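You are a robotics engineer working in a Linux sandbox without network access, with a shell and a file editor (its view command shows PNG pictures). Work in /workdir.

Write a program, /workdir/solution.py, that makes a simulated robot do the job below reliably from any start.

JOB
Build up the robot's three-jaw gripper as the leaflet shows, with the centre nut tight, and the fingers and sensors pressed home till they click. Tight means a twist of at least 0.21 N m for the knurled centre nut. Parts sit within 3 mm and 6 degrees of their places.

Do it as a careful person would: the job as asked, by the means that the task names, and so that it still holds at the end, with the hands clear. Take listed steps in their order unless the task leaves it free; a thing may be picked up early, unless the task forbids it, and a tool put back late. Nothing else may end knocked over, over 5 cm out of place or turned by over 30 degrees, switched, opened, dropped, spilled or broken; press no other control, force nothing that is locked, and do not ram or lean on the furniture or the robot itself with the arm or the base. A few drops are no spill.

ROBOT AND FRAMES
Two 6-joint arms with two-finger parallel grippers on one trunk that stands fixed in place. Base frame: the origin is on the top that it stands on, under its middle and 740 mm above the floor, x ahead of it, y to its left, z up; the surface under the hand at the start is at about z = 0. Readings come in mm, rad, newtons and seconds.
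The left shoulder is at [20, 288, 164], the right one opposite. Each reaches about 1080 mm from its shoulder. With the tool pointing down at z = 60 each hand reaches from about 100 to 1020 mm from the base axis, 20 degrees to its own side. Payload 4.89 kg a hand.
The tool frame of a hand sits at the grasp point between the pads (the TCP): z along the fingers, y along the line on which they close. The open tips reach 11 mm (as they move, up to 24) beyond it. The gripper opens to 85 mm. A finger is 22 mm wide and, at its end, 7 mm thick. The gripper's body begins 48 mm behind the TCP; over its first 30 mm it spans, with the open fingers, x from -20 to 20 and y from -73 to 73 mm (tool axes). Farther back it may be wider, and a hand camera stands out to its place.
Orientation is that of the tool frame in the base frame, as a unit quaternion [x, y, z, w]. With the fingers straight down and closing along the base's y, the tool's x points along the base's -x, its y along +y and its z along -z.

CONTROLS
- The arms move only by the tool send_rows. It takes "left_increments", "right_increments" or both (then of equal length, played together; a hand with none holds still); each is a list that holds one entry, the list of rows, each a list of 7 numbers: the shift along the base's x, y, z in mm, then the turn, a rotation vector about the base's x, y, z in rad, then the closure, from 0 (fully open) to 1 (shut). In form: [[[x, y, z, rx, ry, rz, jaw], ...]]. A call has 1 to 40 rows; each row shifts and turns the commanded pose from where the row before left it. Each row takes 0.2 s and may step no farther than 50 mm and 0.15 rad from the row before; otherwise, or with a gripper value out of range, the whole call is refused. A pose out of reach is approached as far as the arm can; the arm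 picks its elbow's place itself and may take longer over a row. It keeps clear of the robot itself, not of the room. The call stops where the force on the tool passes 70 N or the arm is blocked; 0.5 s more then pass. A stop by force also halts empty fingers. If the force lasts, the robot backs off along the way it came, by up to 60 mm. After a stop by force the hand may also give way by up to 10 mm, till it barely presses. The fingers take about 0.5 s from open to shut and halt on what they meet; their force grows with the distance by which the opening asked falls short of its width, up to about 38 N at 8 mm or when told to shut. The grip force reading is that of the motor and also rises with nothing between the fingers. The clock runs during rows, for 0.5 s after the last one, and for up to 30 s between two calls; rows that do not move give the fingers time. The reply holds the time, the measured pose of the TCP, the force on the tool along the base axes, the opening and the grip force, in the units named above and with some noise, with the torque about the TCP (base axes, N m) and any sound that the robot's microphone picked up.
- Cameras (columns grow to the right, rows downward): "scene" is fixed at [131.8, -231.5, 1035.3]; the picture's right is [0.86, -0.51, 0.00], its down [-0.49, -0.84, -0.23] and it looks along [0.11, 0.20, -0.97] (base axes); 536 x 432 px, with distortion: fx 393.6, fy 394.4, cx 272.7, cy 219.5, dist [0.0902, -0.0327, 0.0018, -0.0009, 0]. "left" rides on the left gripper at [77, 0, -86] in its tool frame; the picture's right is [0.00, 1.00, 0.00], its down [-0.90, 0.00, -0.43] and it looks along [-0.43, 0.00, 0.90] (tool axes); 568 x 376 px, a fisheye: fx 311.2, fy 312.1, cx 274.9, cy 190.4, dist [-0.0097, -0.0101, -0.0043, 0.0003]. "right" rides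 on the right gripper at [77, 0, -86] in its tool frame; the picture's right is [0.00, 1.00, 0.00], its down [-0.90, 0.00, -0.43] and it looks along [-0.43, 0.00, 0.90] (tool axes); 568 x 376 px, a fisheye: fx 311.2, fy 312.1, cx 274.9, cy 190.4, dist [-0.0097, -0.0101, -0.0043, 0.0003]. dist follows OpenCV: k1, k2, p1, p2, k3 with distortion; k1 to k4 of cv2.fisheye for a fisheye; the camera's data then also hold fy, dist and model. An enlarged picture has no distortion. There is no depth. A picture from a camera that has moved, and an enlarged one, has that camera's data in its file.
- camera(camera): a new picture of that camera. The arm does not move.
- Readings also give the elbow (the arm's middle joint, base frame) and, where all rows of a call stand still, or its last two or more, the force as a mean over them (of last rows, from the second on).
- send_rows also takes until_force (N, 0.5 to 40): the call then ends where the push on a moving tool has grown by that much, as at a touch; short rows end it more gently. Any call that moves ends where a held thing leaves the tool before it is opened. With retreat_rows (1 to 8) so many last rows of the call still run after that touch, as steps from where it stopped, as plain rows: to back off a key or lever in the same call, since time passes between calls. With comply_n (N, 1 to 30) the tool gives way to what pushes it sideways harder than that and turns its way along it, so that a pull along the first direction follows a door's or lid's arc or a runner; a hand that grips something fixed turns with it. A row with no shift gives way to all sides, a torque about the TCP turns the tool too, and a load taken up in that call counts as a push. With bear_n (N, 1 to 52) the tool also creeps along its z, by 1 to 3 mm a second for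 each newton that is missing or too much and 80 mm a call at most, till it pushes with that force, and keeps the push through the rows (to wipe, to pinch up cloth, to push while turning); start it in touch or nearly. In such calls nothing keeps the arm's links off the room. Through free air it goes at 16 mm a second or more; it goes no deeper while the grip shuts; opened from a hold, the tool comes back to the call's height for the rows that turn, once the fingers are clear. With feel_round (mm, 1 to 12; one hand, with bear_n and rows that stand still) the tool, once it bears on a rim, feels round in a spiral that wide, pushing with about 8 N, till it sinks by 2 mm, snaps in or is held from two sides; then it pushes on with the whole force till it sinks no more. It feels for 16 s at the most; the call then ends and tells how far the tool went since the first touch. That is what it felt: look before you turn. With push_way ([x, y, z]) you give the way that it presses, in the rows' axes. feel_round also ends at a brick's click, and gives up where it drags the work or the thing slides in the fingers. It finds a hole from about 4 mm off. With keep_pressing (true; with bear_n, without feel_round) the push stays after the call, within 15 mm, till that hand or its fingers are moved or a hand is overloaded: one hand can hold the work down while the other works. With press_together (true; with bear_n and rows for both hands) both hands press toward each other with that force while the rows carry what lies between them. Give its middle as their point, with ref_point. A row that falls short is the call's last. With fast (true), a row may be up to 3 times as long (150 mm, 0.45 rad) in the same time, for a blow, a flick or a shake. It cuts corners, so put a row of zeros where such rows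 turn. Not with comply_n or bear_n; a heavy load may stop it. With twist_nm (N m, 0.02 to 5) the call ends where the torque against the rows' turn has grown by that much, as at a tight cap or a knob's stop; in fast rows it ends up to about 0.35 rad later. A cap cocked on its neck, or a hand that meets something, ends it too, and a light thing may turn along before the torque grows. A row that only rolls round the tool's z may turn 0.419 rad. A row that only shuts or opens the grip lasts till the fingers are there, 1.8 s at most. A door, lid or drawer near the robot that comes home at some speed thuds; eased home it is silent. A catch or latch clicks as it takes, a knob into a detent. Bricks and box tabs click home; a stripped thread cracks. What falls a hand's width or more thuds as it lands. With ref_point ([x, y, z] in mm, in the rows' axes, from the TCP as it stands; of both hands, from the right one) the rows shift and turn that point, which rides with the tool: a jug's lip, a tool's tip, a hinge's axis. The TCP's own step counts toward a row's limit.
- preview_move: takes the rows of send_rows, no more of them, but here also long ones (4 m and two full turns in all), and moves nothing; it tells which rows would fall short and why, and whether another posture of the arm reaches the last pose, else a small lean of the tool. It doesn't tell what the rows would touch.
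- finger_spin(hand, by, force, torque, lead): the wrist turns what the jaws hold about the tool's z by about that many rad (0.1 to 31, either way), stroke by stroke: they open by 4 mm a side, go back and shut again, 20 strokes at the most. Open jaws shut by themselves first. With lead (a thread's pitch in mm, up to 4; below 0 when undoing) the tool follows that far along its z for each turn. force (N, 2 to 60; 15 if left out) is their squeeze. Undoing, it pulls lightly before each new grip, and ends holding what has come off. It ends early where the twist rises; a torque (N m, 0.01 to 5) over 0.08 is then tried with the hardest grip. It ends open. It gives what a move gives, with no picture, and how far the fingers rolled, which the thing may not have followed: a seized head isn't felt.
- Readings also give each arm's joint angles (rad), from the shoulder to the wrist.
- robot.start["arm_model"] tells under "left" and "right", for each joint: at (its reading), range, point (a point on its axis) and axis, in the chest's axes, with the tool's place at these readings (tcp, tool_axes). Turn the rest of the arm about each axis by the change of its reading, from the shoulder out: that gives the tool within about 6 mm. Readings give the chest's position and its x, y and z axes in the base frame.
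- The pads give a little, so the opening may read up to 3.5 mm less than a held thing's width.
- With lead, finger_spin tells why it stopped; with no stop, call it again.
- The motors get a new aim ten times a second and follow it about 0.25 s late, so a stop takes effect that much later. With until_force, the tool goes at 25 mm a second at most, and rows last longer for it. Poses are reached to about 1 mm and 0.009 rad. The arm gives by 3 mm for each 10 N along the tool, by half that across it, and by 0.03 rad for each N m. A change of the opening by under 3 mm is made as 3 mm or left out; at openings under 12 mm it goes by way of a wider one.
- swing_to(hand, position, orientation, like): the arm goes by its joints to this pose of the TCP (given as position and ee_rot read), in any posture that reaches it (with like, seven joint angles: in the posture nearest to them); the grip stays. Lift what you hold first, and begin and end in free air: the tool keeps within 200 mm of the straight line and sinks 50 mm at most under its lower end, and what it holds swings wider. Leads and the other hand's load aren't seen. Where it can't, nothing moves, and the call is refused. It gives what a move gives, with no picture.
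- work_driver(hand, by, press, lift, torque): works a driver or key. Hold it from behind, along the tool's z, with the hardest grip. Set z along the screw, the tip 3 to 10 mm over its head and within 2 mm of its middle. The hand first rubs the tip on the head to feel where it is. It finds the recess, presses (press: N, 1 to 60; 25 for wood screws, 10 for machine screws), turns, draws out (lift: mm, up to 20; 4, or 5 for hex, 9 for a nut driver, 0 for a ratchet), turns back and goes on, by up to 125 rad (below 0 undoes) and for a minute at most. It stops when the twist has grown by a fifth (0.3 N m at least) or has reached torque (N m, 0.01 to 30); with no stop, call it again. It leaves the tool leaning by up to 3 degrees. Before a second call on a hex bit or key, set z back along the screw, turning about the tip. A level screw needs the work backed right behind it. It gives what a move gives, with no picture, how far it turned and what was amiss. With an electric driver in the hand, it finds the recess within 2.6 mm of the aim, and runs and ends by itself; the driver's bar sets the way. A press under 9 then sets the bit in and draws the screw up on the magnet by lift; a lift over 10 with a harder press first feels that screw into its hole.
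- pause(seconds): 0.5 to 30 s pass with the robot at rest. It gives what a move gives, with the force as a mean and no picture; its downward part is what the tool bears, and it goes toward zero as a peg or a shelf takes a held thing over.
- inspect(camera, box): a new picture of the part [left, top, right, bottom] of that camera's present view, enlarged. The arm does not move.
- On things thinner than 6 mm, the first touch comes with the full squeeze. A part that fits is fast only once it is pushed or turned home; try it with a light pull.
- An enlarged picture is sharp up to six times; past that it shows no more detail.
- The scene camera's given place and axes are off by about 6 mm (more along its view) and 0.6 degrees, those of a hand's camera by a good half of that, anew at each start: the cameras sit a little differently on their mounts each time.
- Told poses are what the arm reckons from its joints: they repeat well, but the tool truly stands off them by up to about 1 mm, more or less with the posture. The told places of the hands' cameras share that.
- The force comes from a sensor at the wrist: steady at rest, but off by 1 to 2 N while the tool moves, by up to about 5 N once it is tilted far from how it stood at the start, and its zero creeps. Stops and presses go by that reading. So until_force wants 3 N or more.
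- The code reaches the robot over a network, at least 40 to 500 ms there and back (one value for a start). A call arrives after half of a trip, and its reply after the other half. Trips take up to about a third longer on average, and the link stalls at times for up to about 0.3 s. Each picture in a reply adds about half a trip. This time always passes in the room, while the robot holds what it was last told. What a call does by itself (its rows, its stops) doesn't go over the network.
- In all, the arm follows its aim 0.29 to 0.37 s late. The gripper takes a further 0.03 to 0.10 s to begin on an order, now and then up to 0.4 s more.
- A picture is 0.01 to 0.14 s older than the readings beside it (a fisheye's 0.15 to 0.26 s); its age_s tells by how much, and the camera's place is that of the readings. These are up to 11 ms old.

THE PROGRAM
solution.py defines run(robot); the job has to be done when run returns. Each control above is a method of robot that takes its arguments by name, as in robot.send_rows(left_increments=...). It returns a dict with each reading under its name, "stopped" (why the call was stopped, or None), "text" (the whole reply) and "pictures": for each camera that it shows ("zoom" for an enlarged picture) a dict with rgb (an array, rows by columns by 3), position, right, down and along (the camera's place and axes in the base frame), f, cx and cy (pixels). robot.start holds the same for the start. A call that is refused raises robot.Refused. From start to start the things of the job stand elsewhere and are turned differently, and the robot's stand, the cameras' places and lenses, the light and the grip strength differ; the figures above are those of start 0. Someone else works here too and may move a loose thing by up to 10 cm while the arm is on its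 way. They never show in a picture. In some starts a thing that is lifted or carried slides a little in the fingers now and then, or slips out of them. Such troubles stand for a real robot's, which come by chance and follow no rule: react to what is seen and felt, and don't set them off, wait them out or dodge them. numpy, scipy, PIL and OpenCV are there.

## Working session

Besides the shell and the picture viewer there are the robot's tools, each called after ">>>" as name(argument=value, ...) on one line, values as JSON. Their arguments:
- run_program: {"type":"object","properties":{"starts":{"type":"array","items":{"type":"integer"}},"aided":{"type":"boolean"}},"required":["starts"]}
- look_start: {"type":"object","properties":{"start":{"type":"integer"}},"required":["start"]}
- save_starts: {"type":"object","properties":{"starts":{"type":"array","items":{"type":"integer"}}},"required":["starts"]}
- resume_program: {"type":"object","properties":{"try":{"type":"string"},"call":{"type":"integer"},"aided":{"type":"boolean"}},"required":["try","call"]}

Start 0 reads:
t: 0.0
left_position: [545.0, 134.2, 316.3]
left_ee_rot: [0.0, 1.0, 0.0, 0.0]
left_contact_force: [0.0, 0.0, 0.0]
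left_moment: [0.0, 0.0, 0.0]
left_opening: 85.1
left_gripper_force: 0.1
left_joint angles: [0.293, 0.131, 0.0, 1.51, 1.641, 1.571, 0.293]
left_elbow: [111.0, 397.0, 585.0]
right_position: [477.9, -294.8, 385.8]
right_ee_rot: [0.001, 1.0, 0.0, 0.0]
right_contact_force: [0.0, 0.0, 0.0]
right_moment: [0.0, 0.0, 0.0]
right_opening: 85.1
right_gripper_force: 0.0
right_joint angles: [-0.021, -0.176, 0.0, 1.63, 1.454, 1.571, -0.019]
right_elbow: [-14.1, -411.0, 583.1]
chest position: [-0.2, -0.1, 164.0]
chest axes: [[1.0, 0.0, 0.0], [0.0, 1.0, 0.0], [0.0, 0.0, 1.0]]
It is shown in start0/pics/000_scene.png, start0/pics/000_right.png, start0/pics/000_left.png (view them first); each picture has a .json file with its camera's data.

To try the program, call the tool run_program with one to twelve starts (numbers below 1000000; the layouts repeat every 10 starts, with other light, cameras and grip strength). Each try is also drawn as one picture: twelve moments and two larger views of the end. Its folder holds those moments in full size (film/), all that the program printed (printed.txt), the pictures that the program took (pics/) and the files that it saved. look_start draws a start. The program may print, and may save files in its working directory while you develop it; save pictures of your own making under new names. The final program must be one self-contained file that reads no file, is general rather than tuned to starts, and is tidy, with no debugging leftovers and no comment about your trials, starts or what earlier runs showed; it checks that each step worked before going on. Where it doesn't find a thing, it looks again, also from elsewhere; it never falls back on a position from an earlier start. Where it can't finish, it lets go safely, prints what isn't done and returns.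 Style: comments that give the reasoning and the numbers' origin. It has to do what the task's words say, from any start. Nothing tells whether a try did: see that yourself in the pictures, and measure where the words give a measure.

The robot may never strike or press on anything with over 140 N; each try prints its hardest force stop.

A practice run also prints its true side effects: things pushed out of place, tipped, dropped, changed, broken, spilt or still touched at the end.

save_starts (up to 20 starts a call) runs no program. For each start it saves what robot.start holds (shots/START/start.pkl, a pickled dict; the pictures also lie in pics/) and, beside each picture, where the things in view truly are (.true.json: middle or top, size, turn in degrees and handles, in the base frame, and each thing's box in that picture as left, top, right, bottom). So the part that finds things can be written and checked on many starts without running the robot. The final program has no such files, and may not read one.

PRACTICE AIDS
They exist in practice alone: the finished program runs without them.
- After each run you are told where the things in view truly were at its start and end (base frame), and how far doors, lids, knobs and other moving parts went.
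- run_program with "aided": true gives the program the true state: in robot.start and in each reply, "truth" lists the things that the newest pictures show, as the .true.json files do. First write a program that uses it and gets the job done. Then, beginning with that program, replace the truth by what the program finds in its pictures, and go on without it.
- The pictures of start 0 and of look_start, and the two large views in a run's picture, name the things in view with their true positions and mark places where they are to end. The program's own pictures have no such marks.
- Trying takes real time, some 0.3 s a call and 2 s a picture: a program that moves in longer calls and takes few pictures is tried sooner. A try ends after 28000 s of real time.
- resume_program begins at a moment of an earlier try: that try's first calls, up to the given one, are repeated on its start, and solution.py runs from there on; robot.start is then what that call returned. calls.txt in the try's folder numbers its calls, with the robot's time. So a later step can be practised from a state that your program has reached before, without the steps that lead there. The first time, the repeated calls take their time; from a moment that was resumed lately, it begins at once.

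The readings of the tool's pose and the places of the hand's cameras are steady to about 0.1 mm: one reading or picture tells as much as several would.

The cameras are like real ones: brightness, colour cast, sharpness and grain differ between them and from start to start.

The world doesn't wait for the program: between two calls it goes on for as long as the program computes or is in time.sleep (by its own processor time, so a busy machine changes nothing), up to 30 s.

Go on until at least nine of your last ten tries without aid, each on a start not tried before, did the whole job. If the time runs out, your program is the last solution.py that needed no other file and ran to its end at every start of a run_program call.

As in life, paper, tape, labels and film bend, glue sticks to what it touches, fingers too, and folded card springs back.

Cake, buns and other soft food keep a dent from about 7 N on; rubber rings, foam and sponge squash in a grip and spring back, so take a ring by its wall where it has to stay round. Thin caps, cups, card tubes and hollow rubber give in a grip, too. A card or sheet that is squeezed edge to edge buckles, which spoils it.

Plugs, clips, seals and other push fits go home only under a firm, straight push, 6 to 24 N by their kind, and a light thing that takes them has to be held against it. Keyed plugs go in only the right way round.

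```bash
cd /workdir; ls -laR . | head -50; cat start0/pics/*.json; nproc; free -g; python3 -c "import cv2, numpy, scipy; print(cv2.__version__, numpy.__version__, scipy.__version__)"
```

```text
.:
total 16
drwxr-xr-x  4 agent agent 4096 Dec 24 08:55 .
drwxr-xr-x 22 root  root  4096 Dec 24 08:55 ..
drwxr-xr-x  2 agent agent 4096 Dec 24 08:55 pics
drwxr-xr-x  3 agent agent 4096 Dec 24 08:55 start0

./pics:
total 8
drwxr-xr-x 2 agent agent 4096 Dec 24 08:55 .
drwxr-xr-x 4 agent agent 4096 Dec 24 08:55 ..

./start0:
total 12
drwxr-xr-x 3 agent agent 4096 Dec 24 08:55 .
drwxr-xr-x 4 agent agent 4096 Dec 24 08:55 ..
drwxr-xr-x 2 agent agent 4096 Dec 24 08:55 pics

./start0/pics:
total 920
drwxr-xr-x 2 agent agent   4096 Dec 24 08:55 .
drwxr-xr-x 3 agent agent   4096 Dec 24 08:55 ..
-rw-r--r-- 1 agent agent    268 Jan  1  1970 000_left.json
-rw-r--r-- 1 agent agent 329551 Jan  1  1970 000_left.png
-rw-r--r-- 1 agent agent    273 Jan  1  1970 000_right.json
-rw-r--r-- 1 agent agent 268093 Jan  1  1970 000_right.png
-rw-r--r-- 1 agent agent    274 Jan  1  1970 000_scene.json
-rw-r--r-- 1 agent agent 318393 Jan  1  1970 000_scene.png
{"position": [467.9, 133.4, 402.1], "right": [0.0003, 1.0, 0.0], "down": [0.9026, -0.0003, 0.4307], "along": [0.4307, -0.0001, -0.9026], "f": 311.2, "cx": 274.9, "cy": 190.4, "fy": 312.1, "dist": [-0.0097, -0.0101, -0.0043, 0.0003], "model": "fisheye", "age_s": 0.175}{"position": [400.5, -295.0, 472.2], "right": [0.0024, 1.0, -0.0001], "down": [0.9026, -0.0021, 0.4304], "along": [0.4304, -0.0011, -0.9027], "f": 311.2, "cx": 274.9, "cy": 190.4, "fy": 312.1, "dist": [-0.0097, -0.0101, -0.0043, 0.0003], "model": "fisheye", "age_s": 0.225}{"position": [131.8, -231.5, 1035.3], "right": [0.8625, -0.5061, 0.0], "down": [-0.4929, -0.84, -0.2271], "along": [0.1149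, 0.1958, -0.9739], "f": 393.6, "cx": 272.7, "cy": 219.5, "fy": 394.4, "dist": [0.0902, -0.0327, 0.0018, -0.0009, 0], "model": "radial", "age_s": 0.047}2
               total        used        free      shared  buff/cache   available
Mem:               3           0           3           0           0           3
Swap:              0           0           0
4.12.0 2.3.5 1.16.1
```

View /workdir/start0/pics/000_scene.png

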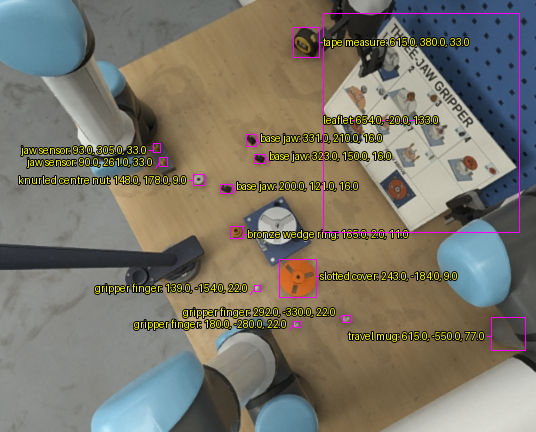

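View /workdir/start0/pics/000_right.png

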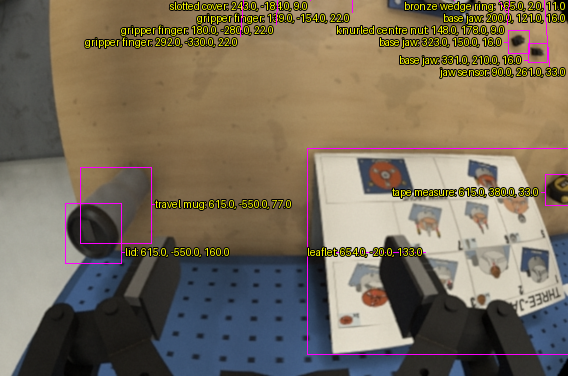

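View /workdir/start0/pics/000_left.png

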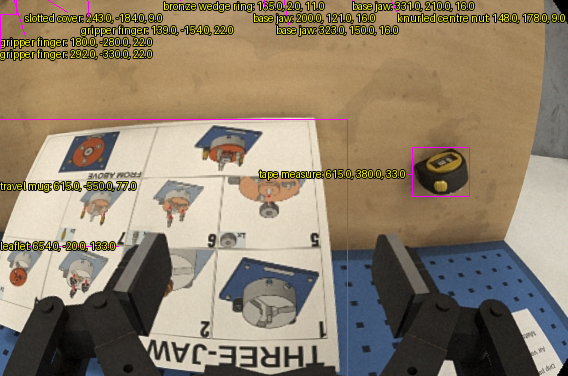

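>>> save_starts(starts=[0,1,2,3,4,5,6,7,8,9])

```text
shots/0: start.pkl, pics/000_scene.true.json, pics/000_right.true.json, pics/000_left.true.json
shots/1: start.pkl, pics/000_scene.true.json, pics/000_right.true.json, pics/000_left.true.json
shots/2: start.pkl, pics/000_scene.true.json, pics/000_right.true.json, pics/000_left.true.json
shots/3: start.pkl, pics/000_scene.true.json, pics/000_right.true.json, pics/000_left.true.json
shots/4: start.pkl, pics/000_scene.true.json, pics/000_right.true.json, pics/000_left.true.json
shots/5: start.pkl, pics/000_scene.true.json, pics/000_right.true.json, pics/000_left.true.json
shots/6: start.pkl, pics/000_scene.true.json, pics/000_right.true.json, pics/000_left.true.json
shots/7: start.pkl, pics/000_scene.true.json, pics/000_right.true.json, pics/000_left.true.json
shots/8: start.pkl, pics/000_scene.true.json, pics/000_right.true.json, pics/000_left.true.json
shots/9: start.pkl, pics/000_scene.true.json, pics/000_right.true.json, pics/000_left.true.json
```

```bash
cd /workdir; ls shots/0 shots/0/pics; cat shots/0/pics/000_scene.true.json; echo; python3 -c "
import pickle
s=pickle.load(open('shots/0/start.pkl','rb'))
for k,v in s.items():
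    if k=='pictures':
        for c,p in v.items(): print(c,{a:(b if a!='rgb' else b.shape) for a,b in p.items()})
    else: print(k,repr(v))
"
```

```text
shots/0:
pics
start.pkl

shots/0/pics:
000_left.json
000_left.png
000_left.true.json
000_right.json
000_right.png
000_right.true.json
000_scene.json
000_scene.png
000_scene.true.json
{"time_s": 0.0, "things": [{"name": "bronze wedge ring", "centre": [165.0, 2.0, 11.0], "size": [32.0, 32.0, 23.0], "yaw": -78.0, "tilt": 0, "foot_top_z": [0.0, 23.0], "box": [230, 226, 243, 238]}, {"name": "base jaw", "centre": [200.0, 121.0, 16.0], "size": [26.0, 16.0, 31.0], "yaw": -54.0, "tilt": 0, "foot_top_z": [0.0, 31.0], "box": [220, 184, 232, 193]}, {"name": "base jaw", "centre": [323.0, 150.0, 16.0], "size": [26.0, 16.0, 31.0], "yaw": -58.0, "tilt": 0, "foot_top_z": [0.0, 31.0], "box": [254, 154, 265, 163]}, {"name": "base jaw", "centre": [331.0, 210.0, 16.0], "size": [26.0, 16.0, 31.0], "yaw": -78.0, "tilt": 0, "foot_top_z": [0.0, 31.0], "box": [246, 134, 256, 146]}, {"name": "slotted cover", "centre": [243.0, -184.0, 9.0], "size": [95.0, 95.0, 18.0], "yaw": -107.0, "tilt": 0, "foot_top_z": [0.0, 18.0], "box": [279, 259, 316, 297]}, {"name": "knurled centre nut", "centre": [148.0, 178.0, 9.0], "size": [28.0, 28.0, 18.0], "yaw": -85.0, "tilt": 0, "foot_top_z": [0.0, 18.0], "box": [193, 174, 204, 185]}, {"name": "gripper finger", "centre": [139.0, -154.0, 22.0], "size": [15.0, 15.0, 44.0], "yaw": -117.0, "tilt": 0, "foot_top_z": [0.0, 44.0], "box": [254, 285, 260, 291]}, {"name": "gripper finger", "centre": [180.0, -280.0, 22.0], "size": [15.0, 15.0, 44.0], "yaw": -78.0, "tilt": 0, "foot_top_z": [0.0, 44.0], "box": [293, 321, 300, 327]}, {"name": "gripper finger", "centre": [292.0, -330.0, 22.0], "size": [15.0, 15.0, 44.0], "yaw":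 -73.0, "tilt": 0, "foot_top_z": [0.0, 44.0], "box": [342, 315, 350, 322]}, {"name": "jaw sensor", "centre": [93.0, 305.0, 33.0], "size": [14.0, 14.0, 53.0], "yaw": -94.0, "tilt": 0, "foot_top_z": [6.0, 59.0], "box": [153, 143, 160, 152]}, {"name": "jaw sensor", "centre": [90.0, 261.0, 33.0], "size": [14.0, 14.0, 53.0], "yaw": -94.0, "tilt": 0, "foot_top_z": [6.0, 59.0], "box": [159, 157, 167, 166]}, {"name": "leaflet", "centre": [654.0, -20.0, 133.0], "size": [420.0, 193.0, 265.0], "yaw": -89.0, "tilt": 0, "foot_top_z": [0.0, 265.0], "box": [323, 13, 519, 232]}, {"name": "lid", "centre": [615.0, -550.0, 160.0], "size": [82.0, 82.0, 30.0], "yaw": -90.0, "tilt": 0, "foot_top_z": [145.0, 175.0]}, {"name": "tape measure", "centre": [615.0, 380.0, 33.0], "size": [72.0, 32.0, 67.0], "yaw": -65.0, "tilt": 1, "foot_top_z": [0.0, 67.0], "box": [293, 27, 319, 57]}, {"name": "travel mug", "centre": [615.0, -550.0, 77.0], "size": [80.0, 78.0, 153.0], "yaw": -90.0, "tilt": 0, "foot_top_z": [0.0, 153.0], "box": [491, 317, 525, 350]}]}
stopped None
text 't: 0.0\nleft_position: [545.0, 134.2, 316.3]\nleft_ee_rot: [0.0, 1.0, 0.0, 0.0]\nleft_contact_force: [0.0, 0.0, 0.0]\nleft_moment: [0.0, 0.0, 0.0]\nleft_opening: 85.1\nleft_gripper_force: 0.1\nleft_joint angles: [0.293, 0.131, 0.0, 1.51, 1.641, 1.571, 0.293]\nleft_elbow: [111.0, 397.0, 585.0]\nright_position: [477.9, -294.8, 385.8]\nright_ee_rot: [0.001, 1.0, 0.0, 0.0]\nright_contact_force: [0.0, 0.0, 0.0]\nright_moment: [0.0, 0.0, 0.0]\nright_opening: 85.1\nright_gripper_force: 0.0\nright_joint angles: [-0.021, -0.176, 0.0, 1.63, 1.454, 1.571, -0.019]\nright_elbow: [-14.1, -411.0, 583.1]\nchest position: [-0.2, -0.1, 164.0]\nchest axes: [[1.0, 0.0, 0.0], [0.0, 1.0, 0.0], [0.0, 0.0, 1.0]]'
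t 0.0
left_position [545.0, 134.2, 316.3]
left_ee_rot [0.0, 1.0, 0.0, 0.0]
left_contact_force [0.0, 0.0, 0.0]
left_moment [0.0, 0.0, 0.0]
left_opening 85.1
left_gripper_force 0.1
left_joint angles [0.293, 0.131, 0.0, 1.51, 1.641, 1.571, 0.293]
left_elbow [111.0, 397.0, 585.0]
right_position [477.9, -294.8, 385.8]
right_ee_rot [0.001, 1.0, 0.0, 0.0]
right_contact_force [0.0, 0.0, 0.0]
right_moment [0.0, 0.0, 0.0]
right_opening 85.1
right_gripper_force 0.0
right_joint angles [-0.021, -0.176, 0.0, 1.63, 1.454, 1.571, -0.019]
right_elbow [-14.1, -411.0, 583.1]
chest position [-0.2, -0.1, 164.0]
chest axes [[1.0, 0.0, 0.0], [0.0, 1.0, 0.0], [0.0, 0.0, 1.0]]
scene {'position': array([ 131.8, -231.5, 1035.3]), 'right': array([ 0.8625, -0.5061,  0.    ]), 'down': array([-0.4929, -0.84  , -0.2271]), 'along': array([ 0.1149,  0.1958, -0.9739]), 'f': 393.6, 'cx': 272.7, 'cy': 219.5, 'fy': 394.4, 'dist': array([ 0.0902, -0.0327,  0.0018, -0.0009,  0.    ]), 'model': 'radial', 'age_s': 0.047, 'rgb': (432, 536, 3)}
right {'position': array([ 400.5, -295. ,  472.2]), 'right': array([ 2.4e-03,  1.0e+00, -1.0e-04]), 'down': array([ 0.9026, -0.0021,  0.4304]), 'along': array([ 0.4304, -0.0011, -0.9027]), 'f': 311.2, 'cx': 274.9, 'cy': 190.4, 'fy': 312.1, 'dist': array([-0.0097, -0.0101, -0.0043,  0.0003]), 'model': 'fisheye', 'age_s': 0.225, 'rgb': (376, 568, 3)}
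left {'position': array([467.9, 133.4, 402.1]), 'right': array([3.e-04, 1.e+00, 0.e+00]), 'down': array([ 9.026e-01, -3.000e-04,  4.307e-01]), 'along': array([ 4.307e-01, -1.000e-04, -9.026e-01]), 'f': 311.2, 'cx': 274.9, 'cy': 190.4, 'fy': 312.1, 'dist': array([-0.0097, -0.0101, -0.0043,  0.0003]), 'model': 'fisheye', 'age_s': 0.175, 'rgb': (376, 568, 3)}
arm_model {'left': {'at': [0.29234, 0.13107, 0.0, 1.50901, 1.64043, 1.5708, 0.29322], 'range': [[-2.96706, 2.96706], [-1.65806, 1.95477], [0.0, 0.0], [0.03491, 2.86234], [-1.15192, 4.76475], [-2.96706, 2.96706], [-3.05433, 3.05433]], 'point': [[60.0, 420.0, 0.0], [20.2, 287.9, 0.0], [20.2, 287.9, 0.0], [111.2, 397.3, 421.4], [485.6, 284.6, 394.2], [449.0, 163.0, 394.2], [544.8, 134.1, 294.3]], 'axis': [[0.0, 0.0, -1.0], [0.2882, 0.9576, 0.0], [0.0, 0.0, 0.0], [0.2882, 0.9576, 0.0], [-0.2882, -0.9576, 0.0], [0.9576, -0.2882, 0.0004], [-0.0003, 0.0002, 1.0]], 'slides': [False, False, False, False, False, False, False], 'tcp': [544.9, 134.1, 152.2], 'tool_axes': [[-1.0, -0.0008, -0.0003], [-0.0008, 1.0, -0.0002], [0.0003, -0.0002, -1.0]]}, 'right': {'at': [-0.02112, -0.17541, 0.0, 1.62996, 1.45473, 1.57097, -0.0199], 'range': [[-2.96706, 2.96706], [-1.65806, 1.95477], [0.0, 0.0], [0.03491, 2.86234], [-1.15192, 4.76475], [-2.96706, 2.96706], [-3.05433, 3.05433]], 'point': [[60.0, -420.0, 0.0], [62.9, -282.0, 0.0], [62.9, -282.0, 0.0], [-14.0, -411.4, 418.5], [375.2, -419.6, 464.0], [377.9, -292.7, 464.0], [477.9, -294.8, 364.0]], 'axis': [[0.0, 0.0, 1.0], [0.0211, 0.9998, 0.0], [0.0, 0.0, 0.0], [0.0211, 0.9998, 0.0], [-0.0211, -0.9998, 0.0], [-0.9998, 0.0211, -0.0001], [0.0001, -0.0002, -1.0]], 'slides': [False, False, False, False, False, False, False], 'tcp': [477.9, -294.8, 221.9], 'tool_axes': [[-1.0, 0.0012, -0.0001],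 [0.0012, 1.0, -0.0002], [0.0001, -0.0002, -1.0]]}}
```

```bash
cd /workdir; mkdir -p v; python3 -c "
import pickle,cv2,numpy as np
ims=[]
for i in range(10):
    s=pickle.load(open(f'shots/{i}/start.pkl','rb'))
    im=s['pictures']['scene']['rgb']; print(i,im.shape,s['pictures']['scene']['position'],s['pictures']['scene']['f'], s['left_position'],s['right_position'],s['chest position'] if 'chest position' in s else None, s['pictures']['left']['f'],s['pictures']['left']['rgb'].shape,s['pictures']['left'].get('model'))
    ims.append(cv2.resize(im,(536,432))[:,:,::-1])
ims+= [ims[0]*0]*2
cv2.imwrite('v/all.png',np.vstack([np.hstack(ims[i*4:i*4+4]) for i in range(3)]))
"
```

```text
0 (432, 536, 3) [ 131.8 -231.5 1035.3] 393.6 [545.0, 134.2, 316.3] [477.9, -294.8, 385.8] [-0.2, -0.1, 164.0] 311.2 (376, 568, 3) fisheye
1 (432, 536, 3) [ -69.    34.7 1084.9] 396.0 [388.3, 8.5, 376.2] [539.9, -489.7, 295.2] [-0.0, 0.0, 164.0] 311.2 (376, 568, 3) fisheye
2 (432, 536, 3) [ 222.  -845.8  685.6] 452.2 [463.9, 101.3, 382.2] [548.7, -275.8, 387.4] [0.0, -0.0, 164.0] 311.2 (376, 568, 3) fisheye
3 (432, 536, 3) [-1.000e+02  7.000e-01  8.342e+02] 233.4 [468.7, 77.6, 378.1] [543.4, -333.1, 278.1] [0.1, 0.1, 163.9] 311.2 (376, 568, 3) fisheye
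4 (432, 536, 3) [ 213.7 -770.8  619.7] 448.1 [505.3, 243.7, 346.1] [509.2, -233.3, 305.7] [-0.2, -0.1, 164.0] 311.2 (376, 568, 3) fisheye
5 (432, 536, 3) [  -7.9  -58.5 1087. ] 360.4 [570.7, 252.0, 366.9] [597.8, -244.4, 337.7] [-0.0, 0.1, 164.1] 311.2 (376, 568, 3) fisheye
6 (432, 536, 3) [ -8.2 676.6 667.2] 488.0 [460.7, 115.4, 380.6] [497.6, -257.4, 341.9] [0.1, -0.0, 164.0] 311.2 (376, 568, 3) fisheye
7 (432, 536, 3) [ 144.7 -851.9  660.5] 424.3 [536.4, 163.6, 329.0] [594.0, -232.1, 324.2] [0.1, -0.1, 163.9] 311.2 (376, 568, 3) fisheye
8 (432, 536, 3) [  33.2 -744.2  762.5] 509.7 [590.7, 204.4, 300.7] [555.8, -273.5, 365.4] [0.1, 0.1, 164.0] 311.2 (376, 568, 3) fisheye
9 (432, 536, 3) [-126.9    0.  1091.5] 417.8 [535.8, 167.2, 370.6] [581.8, -339.1, 301.3] [-0.1, 0.1, 163.9] 311.2 (376, 568, 3) fisheye
```

View /workdir/v/all.png

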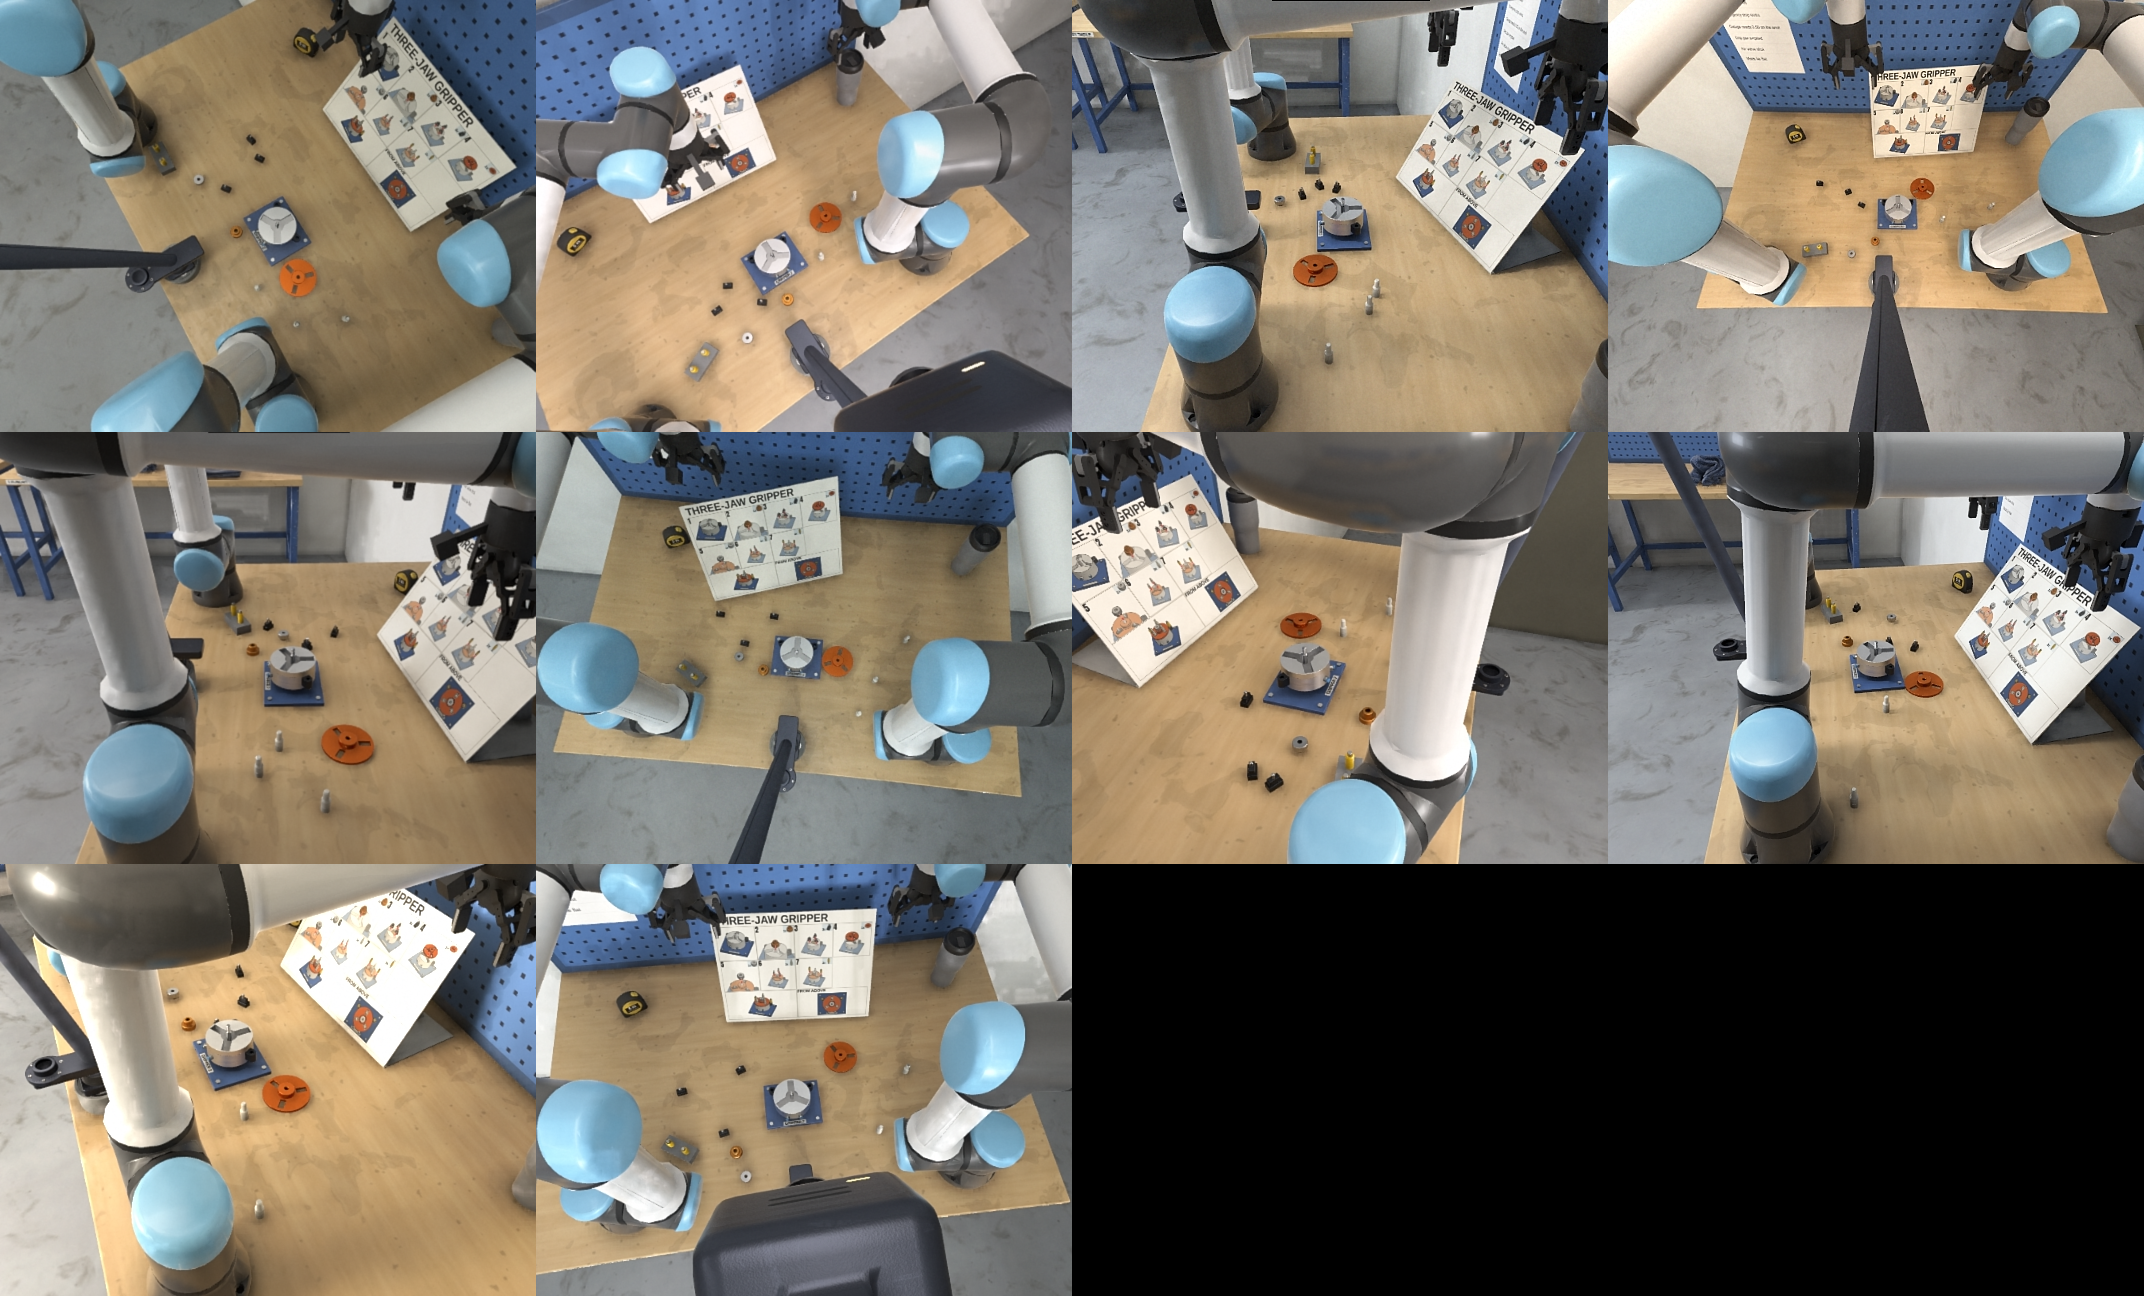

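```bash
cd /workdir; python3 -c "
import json
for i in range(10):
    print('---',i)
    seen=set()
    for c in ['scene','left','right']:
      for t in json.load(open(f'shots/{i}/pics/000_{c}.true.json'))['things']:
        k=(t['name'],tuple(t.get('centre',[])))
        if k in seen: continue
        seen.add(k)
        print(t['name'],t.get('centre'),t.get('size'),t.get('yaw'),t.get('tilt'), {a:b for a,b in t.items() if a not in ('name','centre','size','yaw','tilt','box','foot_top_z')} or '')
"
```

```text
--- 0
bronze wedge ring [165.0, 2.0, 11.0] [32.0, 32.0, 23.0] -78.0 0 
base jaw [200.0, 121.0, 16.0] [26.0, 16.0, 31.0] -54.0 0 
base jaw [323.0, 150.0, 16.0] [26.0, 16.0, 31.0] -58.0 0 
base jaw [331.0, 210.0, 16.0] [26.0, 16.0, 31.0] -78.0 0 
slotted cover [243.0, -184.0, 9.0] [95.0, 95.0, 18.0] -107.0 0 
knurled centre nut [148.0, 178.0, 9.0] [28.0, 28.0, 18.0] -85.0 0 
gripper finger [139.0, -154.0, 22.0] [15.0, 15.0, 44.0] -117.0 0 
gripper finger [180.0, -280.0, 22.0] [15.0, 15.0, 44.0] -78.0 0 
gripper finger [292.0, -330.0, 22.0] [15.0, 15.0, 44.0] -73.0 0 
jaw sensor [93.0, 305.0, 33.0] [14.0, 14.0, 53.0] -94.0 0 
jaw sensor [90.0, 261.0, 33.0] [14.0, 14.0, 53.0] -94.0 0 
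leaflet [654.0, -20.0, 133.0] [420.0, 193.0, 265.0] -89.0 0 
lid [615.0, -550.0, 160.0] [82.0, 82.0, 30.0] -90.0 0 
tape measure [615.0, 380.0, 33.0] [72.0, 32.0, 67.0] -65.0 1 
travel mug [615.0, -550.0, 77.0] [80.0, 78.0, 153.0] -90.0 0 
--- 1
bronze wedge ring [151.0, -26.0, 11.0] [32.0, 32.0, 23.0] -82.0 0 
base jaw [274.0, 91.0, 16.0] [26.0, 16.0, 31.0] -121.0 0 
base jaw [183.0, 36.0, 16.0] [26.0, 16.0, 31.0] -128.0 0 
base jaw [231.0, 147.0, 16.0] [26.0, 16.0, 31.0] -87.0 0 
slotted cover [294.0, -247.0, 9.0] [95.0, 95.0, 18.0] -98.0 0 
knurled centre nut [123.0, 113.0, 9.0] [28.0, 28.0, 18.0] -93.0 0 
gripper finger [198.0, -166.0, 22.0] [15.0, 15.0, 44.0] -77.0 0 
gripper finger [299.0, -352.0, 22.0] [15.0, 15.0, 44.0] -68.0 0 
gripper finger [209.0, -371.0, 22.0] [15.0, 15.0, 44.0] -122.0 0 
jaw sensor [129.0, 255.0, 33.0] [14.0, 14.0, 53.0] -65.0 0 
jaw sensor [148.0, 215.0, 33.0] [14.0, 14.0, 53.0] -65.0 0 
lid [615.0, -550.0, 160.0] [82.0, 82.0, 30.0] -90.0 0 
travel mug [615.0, -550.0, 77.0] [80.0, 78.0, 153.0] -90.0 0 
leaflet [648.0, -25.0, 133.0] [420.0, 193.0, 265.0] -93.0 0 
--- 2
bronze wedge ring [236.0, 91.0, 11.0] [32.0, 32.0, 23.0] -95.0 0 
base jaw [252.0, 176.0, 16.0] [26.0, 16.0, 31.0] -113.0 0 
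base jaw [205.0, 193.0, 16.0] [26.0, 16.0, 31.0] -62.0 0 
base jaw [159.0, 150.0, 16.0] [26.0, 16.0, 31.0] -74.0 0 
slotted cover [194.0, -136.0, 9.0] [95.0, 95.0, 18.0] -74.0 0 
knurled centre nut [103.0, 120.0, 9.0] [28.0, 28.0, 18.0] -109.0 0 
gripper finger [299.0, -257.0, 22.0] [15.0, 15.0, 44.0] -105.0 0 
gripper finger [318.0, -213.0, 22.0] [15.0, 15.0, 44.0] -84.0 0 
gripper finger [218.0, -362.0, 22.0] [15.0, 15.0, 44.0] -78.0 0 
jaw sensor [189.0, 329.0, 33.0] [14.0, 14.0, 53.0] -94.0 0 
jaw sensor [186.0, 285.0, 33.0] [14.0, 14.0, 53.0] -94.0 0 
leaflet [583.0, 65.0, 133.0] [420.0, 193.0, 265.0] -70.0 0 
lid [615.0, -500.0, 160.0] [82.0, 82.0, 30.0] -90.0 0 
travel mug [615.0, -500.0, 77.0] [80.0, 78.0, 153.0] -90.0 0 
--- 3
bronze wedge ring [150.0, 32.0, 11.0] [32.0, 32.0, 23.0] -120.0 0 
base jaw [296.0, 88.0, 16.0] [26.0, 16.0, 31.0] -117.0 0 
base jaw [353.0, 143.0, 16.0] [26.0, 16.0, 31.0] -68.0 0 
base jaw [390.0, 260.0, 16.0] [26.0, 16.0, 31.0] -93.0 0 
slotted cover [372.0, -152.0, 9.0] [95.0, 95.0, 18.0] -93.0 0 
knurled centre nut [101.0, 114.0, 9.0] [28.0, 28.0, 18.0] -93.0 0 
gripper finger [233.0, -215.0, 22.0] [15.0, 15.0, 44.0] -69.0 0 
gripper finger [105.0, -319.0, 22.0] [15.0, 15.0, 44.0] -61.0 0 
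gripper finger [287.0, -400.0, 22.0] [15.0, 15.0, 44.0] -106.0 0 
jaw sensor [111.0, 265.0, 33.0] [14.0, 14.0, 53.0] -81.0 0 
jaw sensor [118.0, 222.0, 33.0] [14.0, 14.0, 53.0] -81.0 0 
lid [615.0, -550.0, 160.0] [82.0, 82.0, 30.0] -90.0 0 
leaflet [629.0, -158.0, 133.0] [420.0, 193.0, 265.0] -86.0 0 
travel mug [615.0, -550.0, 77.0] [80.0, 78.0, 153.0] -90.0 0 
--- 4
bronze wedge ring [171.0, 122.0, 11.0] [32.0, 32.0, 23.0] -65.0 0 
base jaw [303.0, 139.0, 16.0] [26.0, 16.0, 31.0] -59.0 0 
base jaw [377.0, 197.0, 16.0] [26.0, 16.0, 31.0] -111.0 0 
base jaw [208.0, 232.0, 16.0] [26.0, 16.0, 31.0] -128.0 0 
slotted cover [353.0, -180.0, 9.0] [95.0, 95.0, 18.0] -93.0 0 
knurled centre nut [246.0, 183.0, 9.0] [28.0, 28.0, 18.0] -107.0 0 
gripper finger [227.0, -189.0, 22.0] [15.0, 15.0, 44.0] -59.0 0 
gripper finger [297.0, -317.0, 22.0] [15.0, 15.0, 44.0] -89.0 0 
gripper finger [190.0, -247.0, 22.0] [15.0, 15.0, 44.0] -116.0 0 
jaw sensor [118.0, 265.0, 33.0] [14.0, 14.0, 53.0] -64.0 0 
jaw sensor [138.0, 225.0, 33.0] [14.0, 14.0, 53.0] -64.0 0 
lid [615.0, -500.0, 160.0] [82.0, 82.0, 30.0] -90.0 0 
leaflet [612.0, -3.0, 133.0] [420.0, 193.0, 265.0] -81.0 0 
travel mug [615.0, -500.0, 77.0] [80.0, 78.0, 153.0] -90.0 0 
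tape measure [615.0, 430.0, 33.0] [72.0, 32.0, 67.0] -65.0 1 
--- 5
bronze wedge ring [210.0, 98.0, 11.0] [32.0, 32.0, 23.0] -56.0 0 
base jaw [385.0, 86.0, 16.0] [26.0, 16.0, 31.0] -94.0 0 
base jaw [289.0, 166.0, 16.0] [26.0, 16.0, 31.0] -97.0 0 
base jaw [376.0, 254.0, 16.0] [26.0, 16.0, 31.0] -93.0 0 
slotted cover [259.0, -124.0, 9.0] [95.0, 95.0, 18.0] -101.0 0 
knurled centre nut [243.0, 176.0, 9.0] [28.0, 28.0, 18.0] -99.0 0 
gripper finger [106.0, -196.0, 22.0] [15.0, 15.0, 44.0] -97.0 0 
gripper finger [210.0, -239.0, 22.0] [15.0, 15.0, 44.0] -69.0 0 
gripper finger [344.0, -328.0, 22.0] [15.0, 15.0, 44.0] -62.0 0 
jaw sensor [192.0, 327.0, 33.0] [14.0, 14.0, 53.0] -123.0 0 
jaw sensor [168.0, 291.0, 33.0] [14.0, 14.0, 53.0] -123.0 0 
lid [615.0, -500.0, 160.0] [82.0, 82.0, 30.0] -90.0 0 
leaflet [577.0, 110.0, 133.0] [420.0, 193.0, 265.0] -71.0 0 
travel mug [615.0, -500.0, 77.0] [80.0, 78.0, 153.0] -90.0 0 
tape measure [615.0, 430.0, 33.0] [72.0, 32.0, 67.0] -65.0 1 
--- 6
bronze wedge ring [119.0, 59.0, 11.0] [32.0, 32.0, 23.0] -124.0 0 
base jaw [351.0, 83.0, 16.0] [26.0, 16.0, 31.0] -90.0 0 
base jaw [271.0, 232.0, 16.0] [26.0, 16.0, 31.0] -66.0 0 
base jaw [228.0, 243.0, 16.0] [26.0, 16.0, 31.0] -124.0 0 
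slotted cover [338.0, -183.0, 9.0] [95.0, 95.0, 18.0] -103.0 0 
knurled centre nut [214.0, 160.0, 9.0] [28.0, 28.0, 18.0] -119.0 0 
gripper finger [100.0, -110.0, 22.0] [15.0, 15.0, 44.0] -61.0 0 
gripper finger [234.0, -177.0, 22.0] [15.0, 15.0, 44.0] -105.0 0 
gripper finger [153.0, -293.0, 22.0] [15.0, 15.0, 44.0] -61.0 0 
jaw sensor [111.0, 235.0, 33.0] [14.0, 14.0, 53.0] -82.0 0 
jaw sensor [117.0, 191.0, 33.0] [14.0, 14.0, 53.0] -82.0 0 
leaflet [629.0, -119.0, 133.0] [420.0, 193.0, 265.0] -99.0 0 
lid [615.0, -500.0, 160.0] [82.0, 82.0, 30.0] -90.0 0 
travel mug [615.0, -500.0, 77.0] [80.0, 78.0, 153.0] -90.0 0 
--- 7
bronze wedge ring [198.0, 139.0, 11.0] [32.0, 32.0, 23.0] -80.0 0 
base jaw [313.0, 121.0, 16.0] [26.0, 16.0, 31.0] -87.0 0 
base jaw [379.0, 91.0, 16.0] [26.0, 16.0, 31.0] -123.0 0 
base jaw [241.0, 327.0, 16.0] [26.0, 16.0, 31.0] -125.0 0 
slotted cover [371.0, -63.0, 9.0] [95.0, 95.0, 18.0] -121.0 0 
knurled centre nut [340.0, 248.0, 9.0] [28.0, 28.0, 18.0] -69.0 0 
gripper finger [265.0, -144.0, 22.0] [15.0, 15.0, 44.0] -92.0 0 
gripper finger [172.0, -377.0, 22.0] [15.0, 15.0, 44.0] -108.0 0 
jaw sensor [154.0, 318.0, 33.0] [14.0, 14.0, 53.0] -73.0 0 
jaw sensor [167.0, 276.0, 33.0] [14.0, 14.0, 53.0] -73.0 0 
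leaflet [621.0, -64.0, 133.0] [420.0, 193.0, 265.0] -84.0 0 
lid [615.0, -500.0, 160.0] [82.0, 82.0, 30.0] -90.0 0 
travel mug [615.0, -500.0, 77.0] [80.0, 78.0, 153.0] -90.0 0 
tape measure [615.0, 430.0, 33.0] [72.0, 32.0, 67.0] -65.0 1 
--- 8
bronze wedge ring [208.0, 134.0, 11.0] [32.0, 32.0, 23.0] -82.0 0 
base jaw [265.0, 101.0, 16.0] [26.0, 16.0, 31.0] -109.0 0 
base jaw [350.0, 160.0, 16.0] [26.0, 16.0, 31.0] -60.0 0 
base jaw [383.0, 275.0, 16.0] [26.0, 16.0, 31.0] -95.0 0 
slotted cover [327.0, -137.0, 9.0] [95.0, 95.0, 18.0] -100.0 0 
knurled centre nut [206.0, 252.0, 9.0] [28.0, 28.0, 18.0] -71.0 0 
gripper finger [229.0, -161.0, 22.0] [15.0, 15.0, 44.0] -88.0 0 
gripper finger [96.0, -164.0, 22.0] [15.0, 15.0, 44.0] -66.0 0 
gripper finger [179.0, -360.0, 22.0] [15.0, 15.0, 44.0] -127.0 0 
jaw sensor [149.0, 266.0, 33.0] [14.0, 14.0, 53.0] -83.0 0 
leaflet [612.0, 69.0, 133.0] [420.0, 193.0, 265.0] -83.0 0 
lid [615.0, -500.0, 160.0] [82.0, 82.0, 30.0] -90.0 0 
tape measure [615.0, 430.0, 33.0] [72.0, 32.0, 67.0] -65.0 1 
travel mug [615.0, -500.0, 77.0] [80.0, 78.0, 153.0] -90.0 0 
--- 9
bronze wedge ring [147.0, 159.0, 11.0] [32.0, 32.0, 23.0] -109.0 0 
base jaw [202.0, 188.0, 16.0] [26.0, 16.0, 31.0] -78.0 0 
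base jaw [377.0, 134.0, 16.0] [26.0, 16.0, 31.0] -66.0 0 
base jaw [332.0, 297.0, 16.0] [26.0, 16.0, 31.0] -80.0 0 
slotted cover [387.0, -151.0, 9.0] [95.0, 95.0, 18.0] -61.0 0 
knurled centre nut [80.0, 137.0, 9.0] [28.0, 28.0, 18.0] -88.0 0 
gripper finger [158.0, -219.0, 22.0] [15.0, 15.0, 44.0] -76.0 0 
gripper finger [319.0, -325.0, 22.0] [15.0, 15.0, 44.0] -117.0 0 
gripper finger [93.0, -285.0, 22.0] [15.0, 15.0, 44.0] -107.0 0 
jaw sensor [183.0, 318.0, 33.0] [14.0, 14.0, 53.0] -123.0 0 
jaw sensor [159.0, 281.0, 33.0] [14.0, 14.0, 53.0] -123.0 0 
lid [615.0, -500.0, 160.0] [82.0, 82.0, 30.0] -90.0 0 
travel mug [615.0, -500.0, 77.0] [80.0, 78.0, 153.0] -90.0 0 
leaflet [620.0, -51.0, 133.0] [420.0, 193.0, 265.0] -94.0 0 
tape measure [615.0, 430.0, 33.0] [72.0, 32.0, 67.0] -65.0 1 
```

```bash
cd /workdir; mkdir -p dev; cat > dev/base.py <<'EOF'
import numpy as np, cv2, pickle
from scipy.spatial.transform import Rotation as Rot
DOWN=Rot.from_quat([0,1,0,0])
def ori(yaw=0,pitch=0):
    return Rot.from_euler('z',yaw,degrees=True)*Rot.from_euler('y',pitch,degrees=True)*DOWN
class Bot:
    def __init__(s,robot):
        s.r=robot; s.last=robot.start; s.jaw={'left':0,'right':0}; s.n=0
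    def pose(s,h):
        return np.array(s.last[h+'_position'],float),Rot.from_quat(s.last[h+'_ee_rot'])
    def go(s,h,p,R=None,jaw=None,step=40,**kw):
        p0,R0=s.pose(h)
        if R is None:R=R0
        if jaw is not None:s.jaw[h]=jaw
        d=np.array(p,float)-p0; w=(R*R0.inv()).as_rotvec()
        n=max(1,int(np.ceil(max(np.linalg.norm(d)/step,np.linalg.norm(w)/0.14))))
        rows=[list(map(float,list(d/n)+list(w/n)+[s.jaw[h]]))]*n
        for i in range(0,n,40):
            s.last=s.r.send_rows(**{h+'_increments':[rows[i:i+40]]},**kw)
            if s.last['stopped']: print('STOP',s.last['stopped']);break
        return s.last
    def save(s,name,pic):
        pickle.dump(pic,open(name+'.pkl','wb'))
        cv2.imwrite(name+'.png',pic['rgb'][:,:,::-1])
    def look(s,h,target,dist,yaw=0,pitch=0):
        R=ori(yaw,pitch)
        al=R.apply([-0.43,0,0.90]); cam=np.array(target,float)-al*dist
        return s.go(h,cam-R.apply([77,0,-86]),R)
EOF
cat dev/base.py > solution.py; cat >> solution.py <<'EOF'
def run(robot):
    b=Bot(robot)
    print(robot.start.get('truth'))
    r=b.look('left',[630,-20,133],330,0,-25)
    print(r['text']); print(r.keys(), r['pictures'].keys())
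    r=robot.camera(camera='left'); print(r['text']); b.save('leaf',r['pictures']['left'])
    k=0
    for y in (20,110,200):
        for x in (60,160,260,360):
            r=robot.inspect(camera='left',box=[x,y,x+130,y+120]); b.save('z%02d'%k,r['pictures']['zoom']);k+=1
    print(r['text']); print({a:(v if a!='rgb' else v.shape) for a,v in r['pictures']['zoom'].items()})
    print(r.get('truth'))
EOF
```

```text
(no output)
```

>>> run_program(starts=[0], aided=true)

```text
start 0: the program ran to its end; ended at 4 s after 14 calls; force stops 0; side effects: none; picture: runs/002_start0/film.png
truly, at the start (base frame, mm): bronze wedge ring middle [165.0, 2.0, 11.0], turned -78.0 degrees; base jaw middle [200.0, 121.0, 16.0], turned -54.0 degrees; base jaw middle [323.0, 150.0, 16.0], turned -58.0 degrees; base jaw middle [331.0, 210.0, 16.0], turned -78.0 degrees; slotted cover middle [243.0, -184.0, 9.0], turned -107.0 degrees; knurled centre nut middle [148.0, 178.0, 9.0], turned -85.0 degrees; gripper finger middle [139.0, -154.0, 22.0], turned -117.0 degrees; gripper finger middle [180.0, -280.0, 22.0], turned -78.0 degrees; gripper finger middle [292.0, -330.0, 22.0], turned -73.0 degrees; jaw sensor middle [93.0, 305.0, 33.0], turned -94.0 degrees; jaw sensor middle [90.0, 261.0, 33.0], turned -94.0 degrees; leaflet middle [654.0, -20.0, 133.0], turned -89.0 degrees; lid middle [615.0, -550.0, 160.0], turned -90.0 degrees; tape measure middle [615.0, 380.0, 33.0], turned -65.0 degrees; travel mug middle [615.0, -550.0, 77.0], turned -90.0 degrees
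truly, at the end (base frame, mm): bronze wedge ring middle [165.0, 2.0, 11.0], turned -78.0 degrees; base jaw middle [200.0, 121.0, 16.0], turned -54.0 degrees; base jaw middle [323.0, 150.0, 16.0], turned -58.0 degrees; base jaw middle [331.0, 210.0, 16.0], turned -78.0 degrees; slotted cover middle [243.0, -184.0, 9.0], turned -107.0 degrees; knurled centre nut middle [148.0, 178.0, 9.0], turned -85.0 degrees; gripper finger middle [139.0, -154.0, 22.0], turned -117.0 degrees; gripper finger middle [180.0, -280.0, 22.0], turned -78.0 degrees; gripper finger middle [292.0, -330.0, 22.0], turned -73.0 degrees; jaw sensor middle [93.0, 305.0, 33.0], turned -94.0 degrees; jaw sensor middle [90.0, 261.0, 33.0], turned -94.0 degrees; leaflet middle [654.0, -20.0, 133.0], turned -89.0 degrees; lid middle [615.0, -550.0, 160.0], turned -90.0 degrees; travel mug middle [615.0, -550.0, 77.0], turned -90.0 degrees
ight_position', 'right_ee_rot', 'right_contact_force', 'right_moment', 'right_opening', 'right_gripper_force', 'right_joint angles', 'right_elbow', "left joints allow a turn about the tool's z of", 'chest position', 'chest axes', 'truth', 'pictures']) dict_keys([])
taken
2.89 times; it has an f, cx and cy of its own
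{'position': array([375.3, -20.7, 342. ]), 'right': array([-0.0033,  1.    , -0.0026]), 'down': array([0.6353, 0.0042, 0.7722]), 'along': array([ 0.7722,  0.0009, -0.6353]), 'f': 899.7, 'cx': -252.7, 'cy': 23.1, 'age_s': 0.174, 'rgb': (568, 568, 3)}
[{'name': 'bronze wedge ring', 'centre': [165.0, 2.0, 11.0], 'size': [32.0, 32.0, 23.0], 'yaw': -78.0, 'tilt': 0, 'foot_top_z': [0.0, 23.0]}, {'name': 'base jaw', 'centre': [200.0, 121.0, 16.0], 'size': [26.0, 16.0, 31.0], 'yaw': -54.0, 'tilt': 0, 'foot_top_z': [0.0, 31.0]}, {'name': 'base jaw', 'centre': [323.0, 150.0, 16.0], 'size': [26.0, 16.0, 31.0], 'yaw': -58.0, 'tilt': 0, 'foot_top_z': [0.0, 31.0]}, {'name': 'base jaw', 'centre': [331.0, 210.0, 16.0], 'size': [26.0, 16.0, 31.0], 'yaw': -78.0, 'tilt': 0, 'foot_top_z': [0.0, 31.0]}, {'name': 'slotted cover', 'centre': [243.0, -184.0, 9.0], 'size': [95.0, 95.0, 18.0], 'yaw': -107.0, 'tilt': 0, 'foot_top_z': [0.0, 18.0]}, {'name': 'knurled centre nut', 'centre': [148.0, 178.0, 9.0], 'size': [28.0, 28.0, 18.0], 'yaw': -85.0, 'tilt': 0, 'foot_top_z': [0.0, 18.0]}, {'name': 'gripper finger', 'centre': [139.0, -154.0, 22.0], 'size': [15.0, 15.0, 44.0], 'yaw': -117.0, 'tilt': 0, 'foot_top_z': [0.0, 44.0]}, {'name': 'gripper finger', 'centre': [180.0, -280.0, 22.0], 'size': [15.0, 15.0, 44.0], 'yaw': -78.0, 'tilt': 0, 'foot_top_z': [0.0, 44.0]}, {'name': 'gripper finger', 'centre': [292.0, -330.0, 22.0], 'size': [15.0, 15.0, 44.0], 'yaw': -73.0, 'tilt': 0, 'foot_top_z': [0.0, 44.0]}, {'name': 'jaw sensor', 'centre': [93.0, 305.0, 33.0], 'size': [14.0, 14.0, 53.0], 'yaw': -94.0, 'tilt': 0, 'foot_top_z': [6.0, 59.0]}, {'name': 'jaw sensor', 'centre': [90.0, 261.0, 33.0], 'size': [14.0, 14.0, 53.0], 'yaw': -94.0, 'tilt': 0, 'foot_top_z': [6.0, 59.0]}, {'name': 'leaflet', 'centre':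 [654.0, -20.0, 133.0], 'size': [420.0, 193.0, 265.0], 'yaw': -89.0, 'tilt': 0, 'foot_top_z': [0.0, 265.0]}, {'name': 'lid', 'centre': [615.0, -550.0, 160.0], 'size': [82.0, 82.0, 30.0], 'yaw': -90.0, 'tilt': 0, 'foot_top_z': [145.0, 175.0]}, {'name': 'travel mug', 'centre': [615.0, -550.0, 77.0], 'size': [80.0, 78.0, 153.0], 'yaw': -90.0, 'tilt': 0, 'foot_top_z': [0.0, 153.0]}]
```

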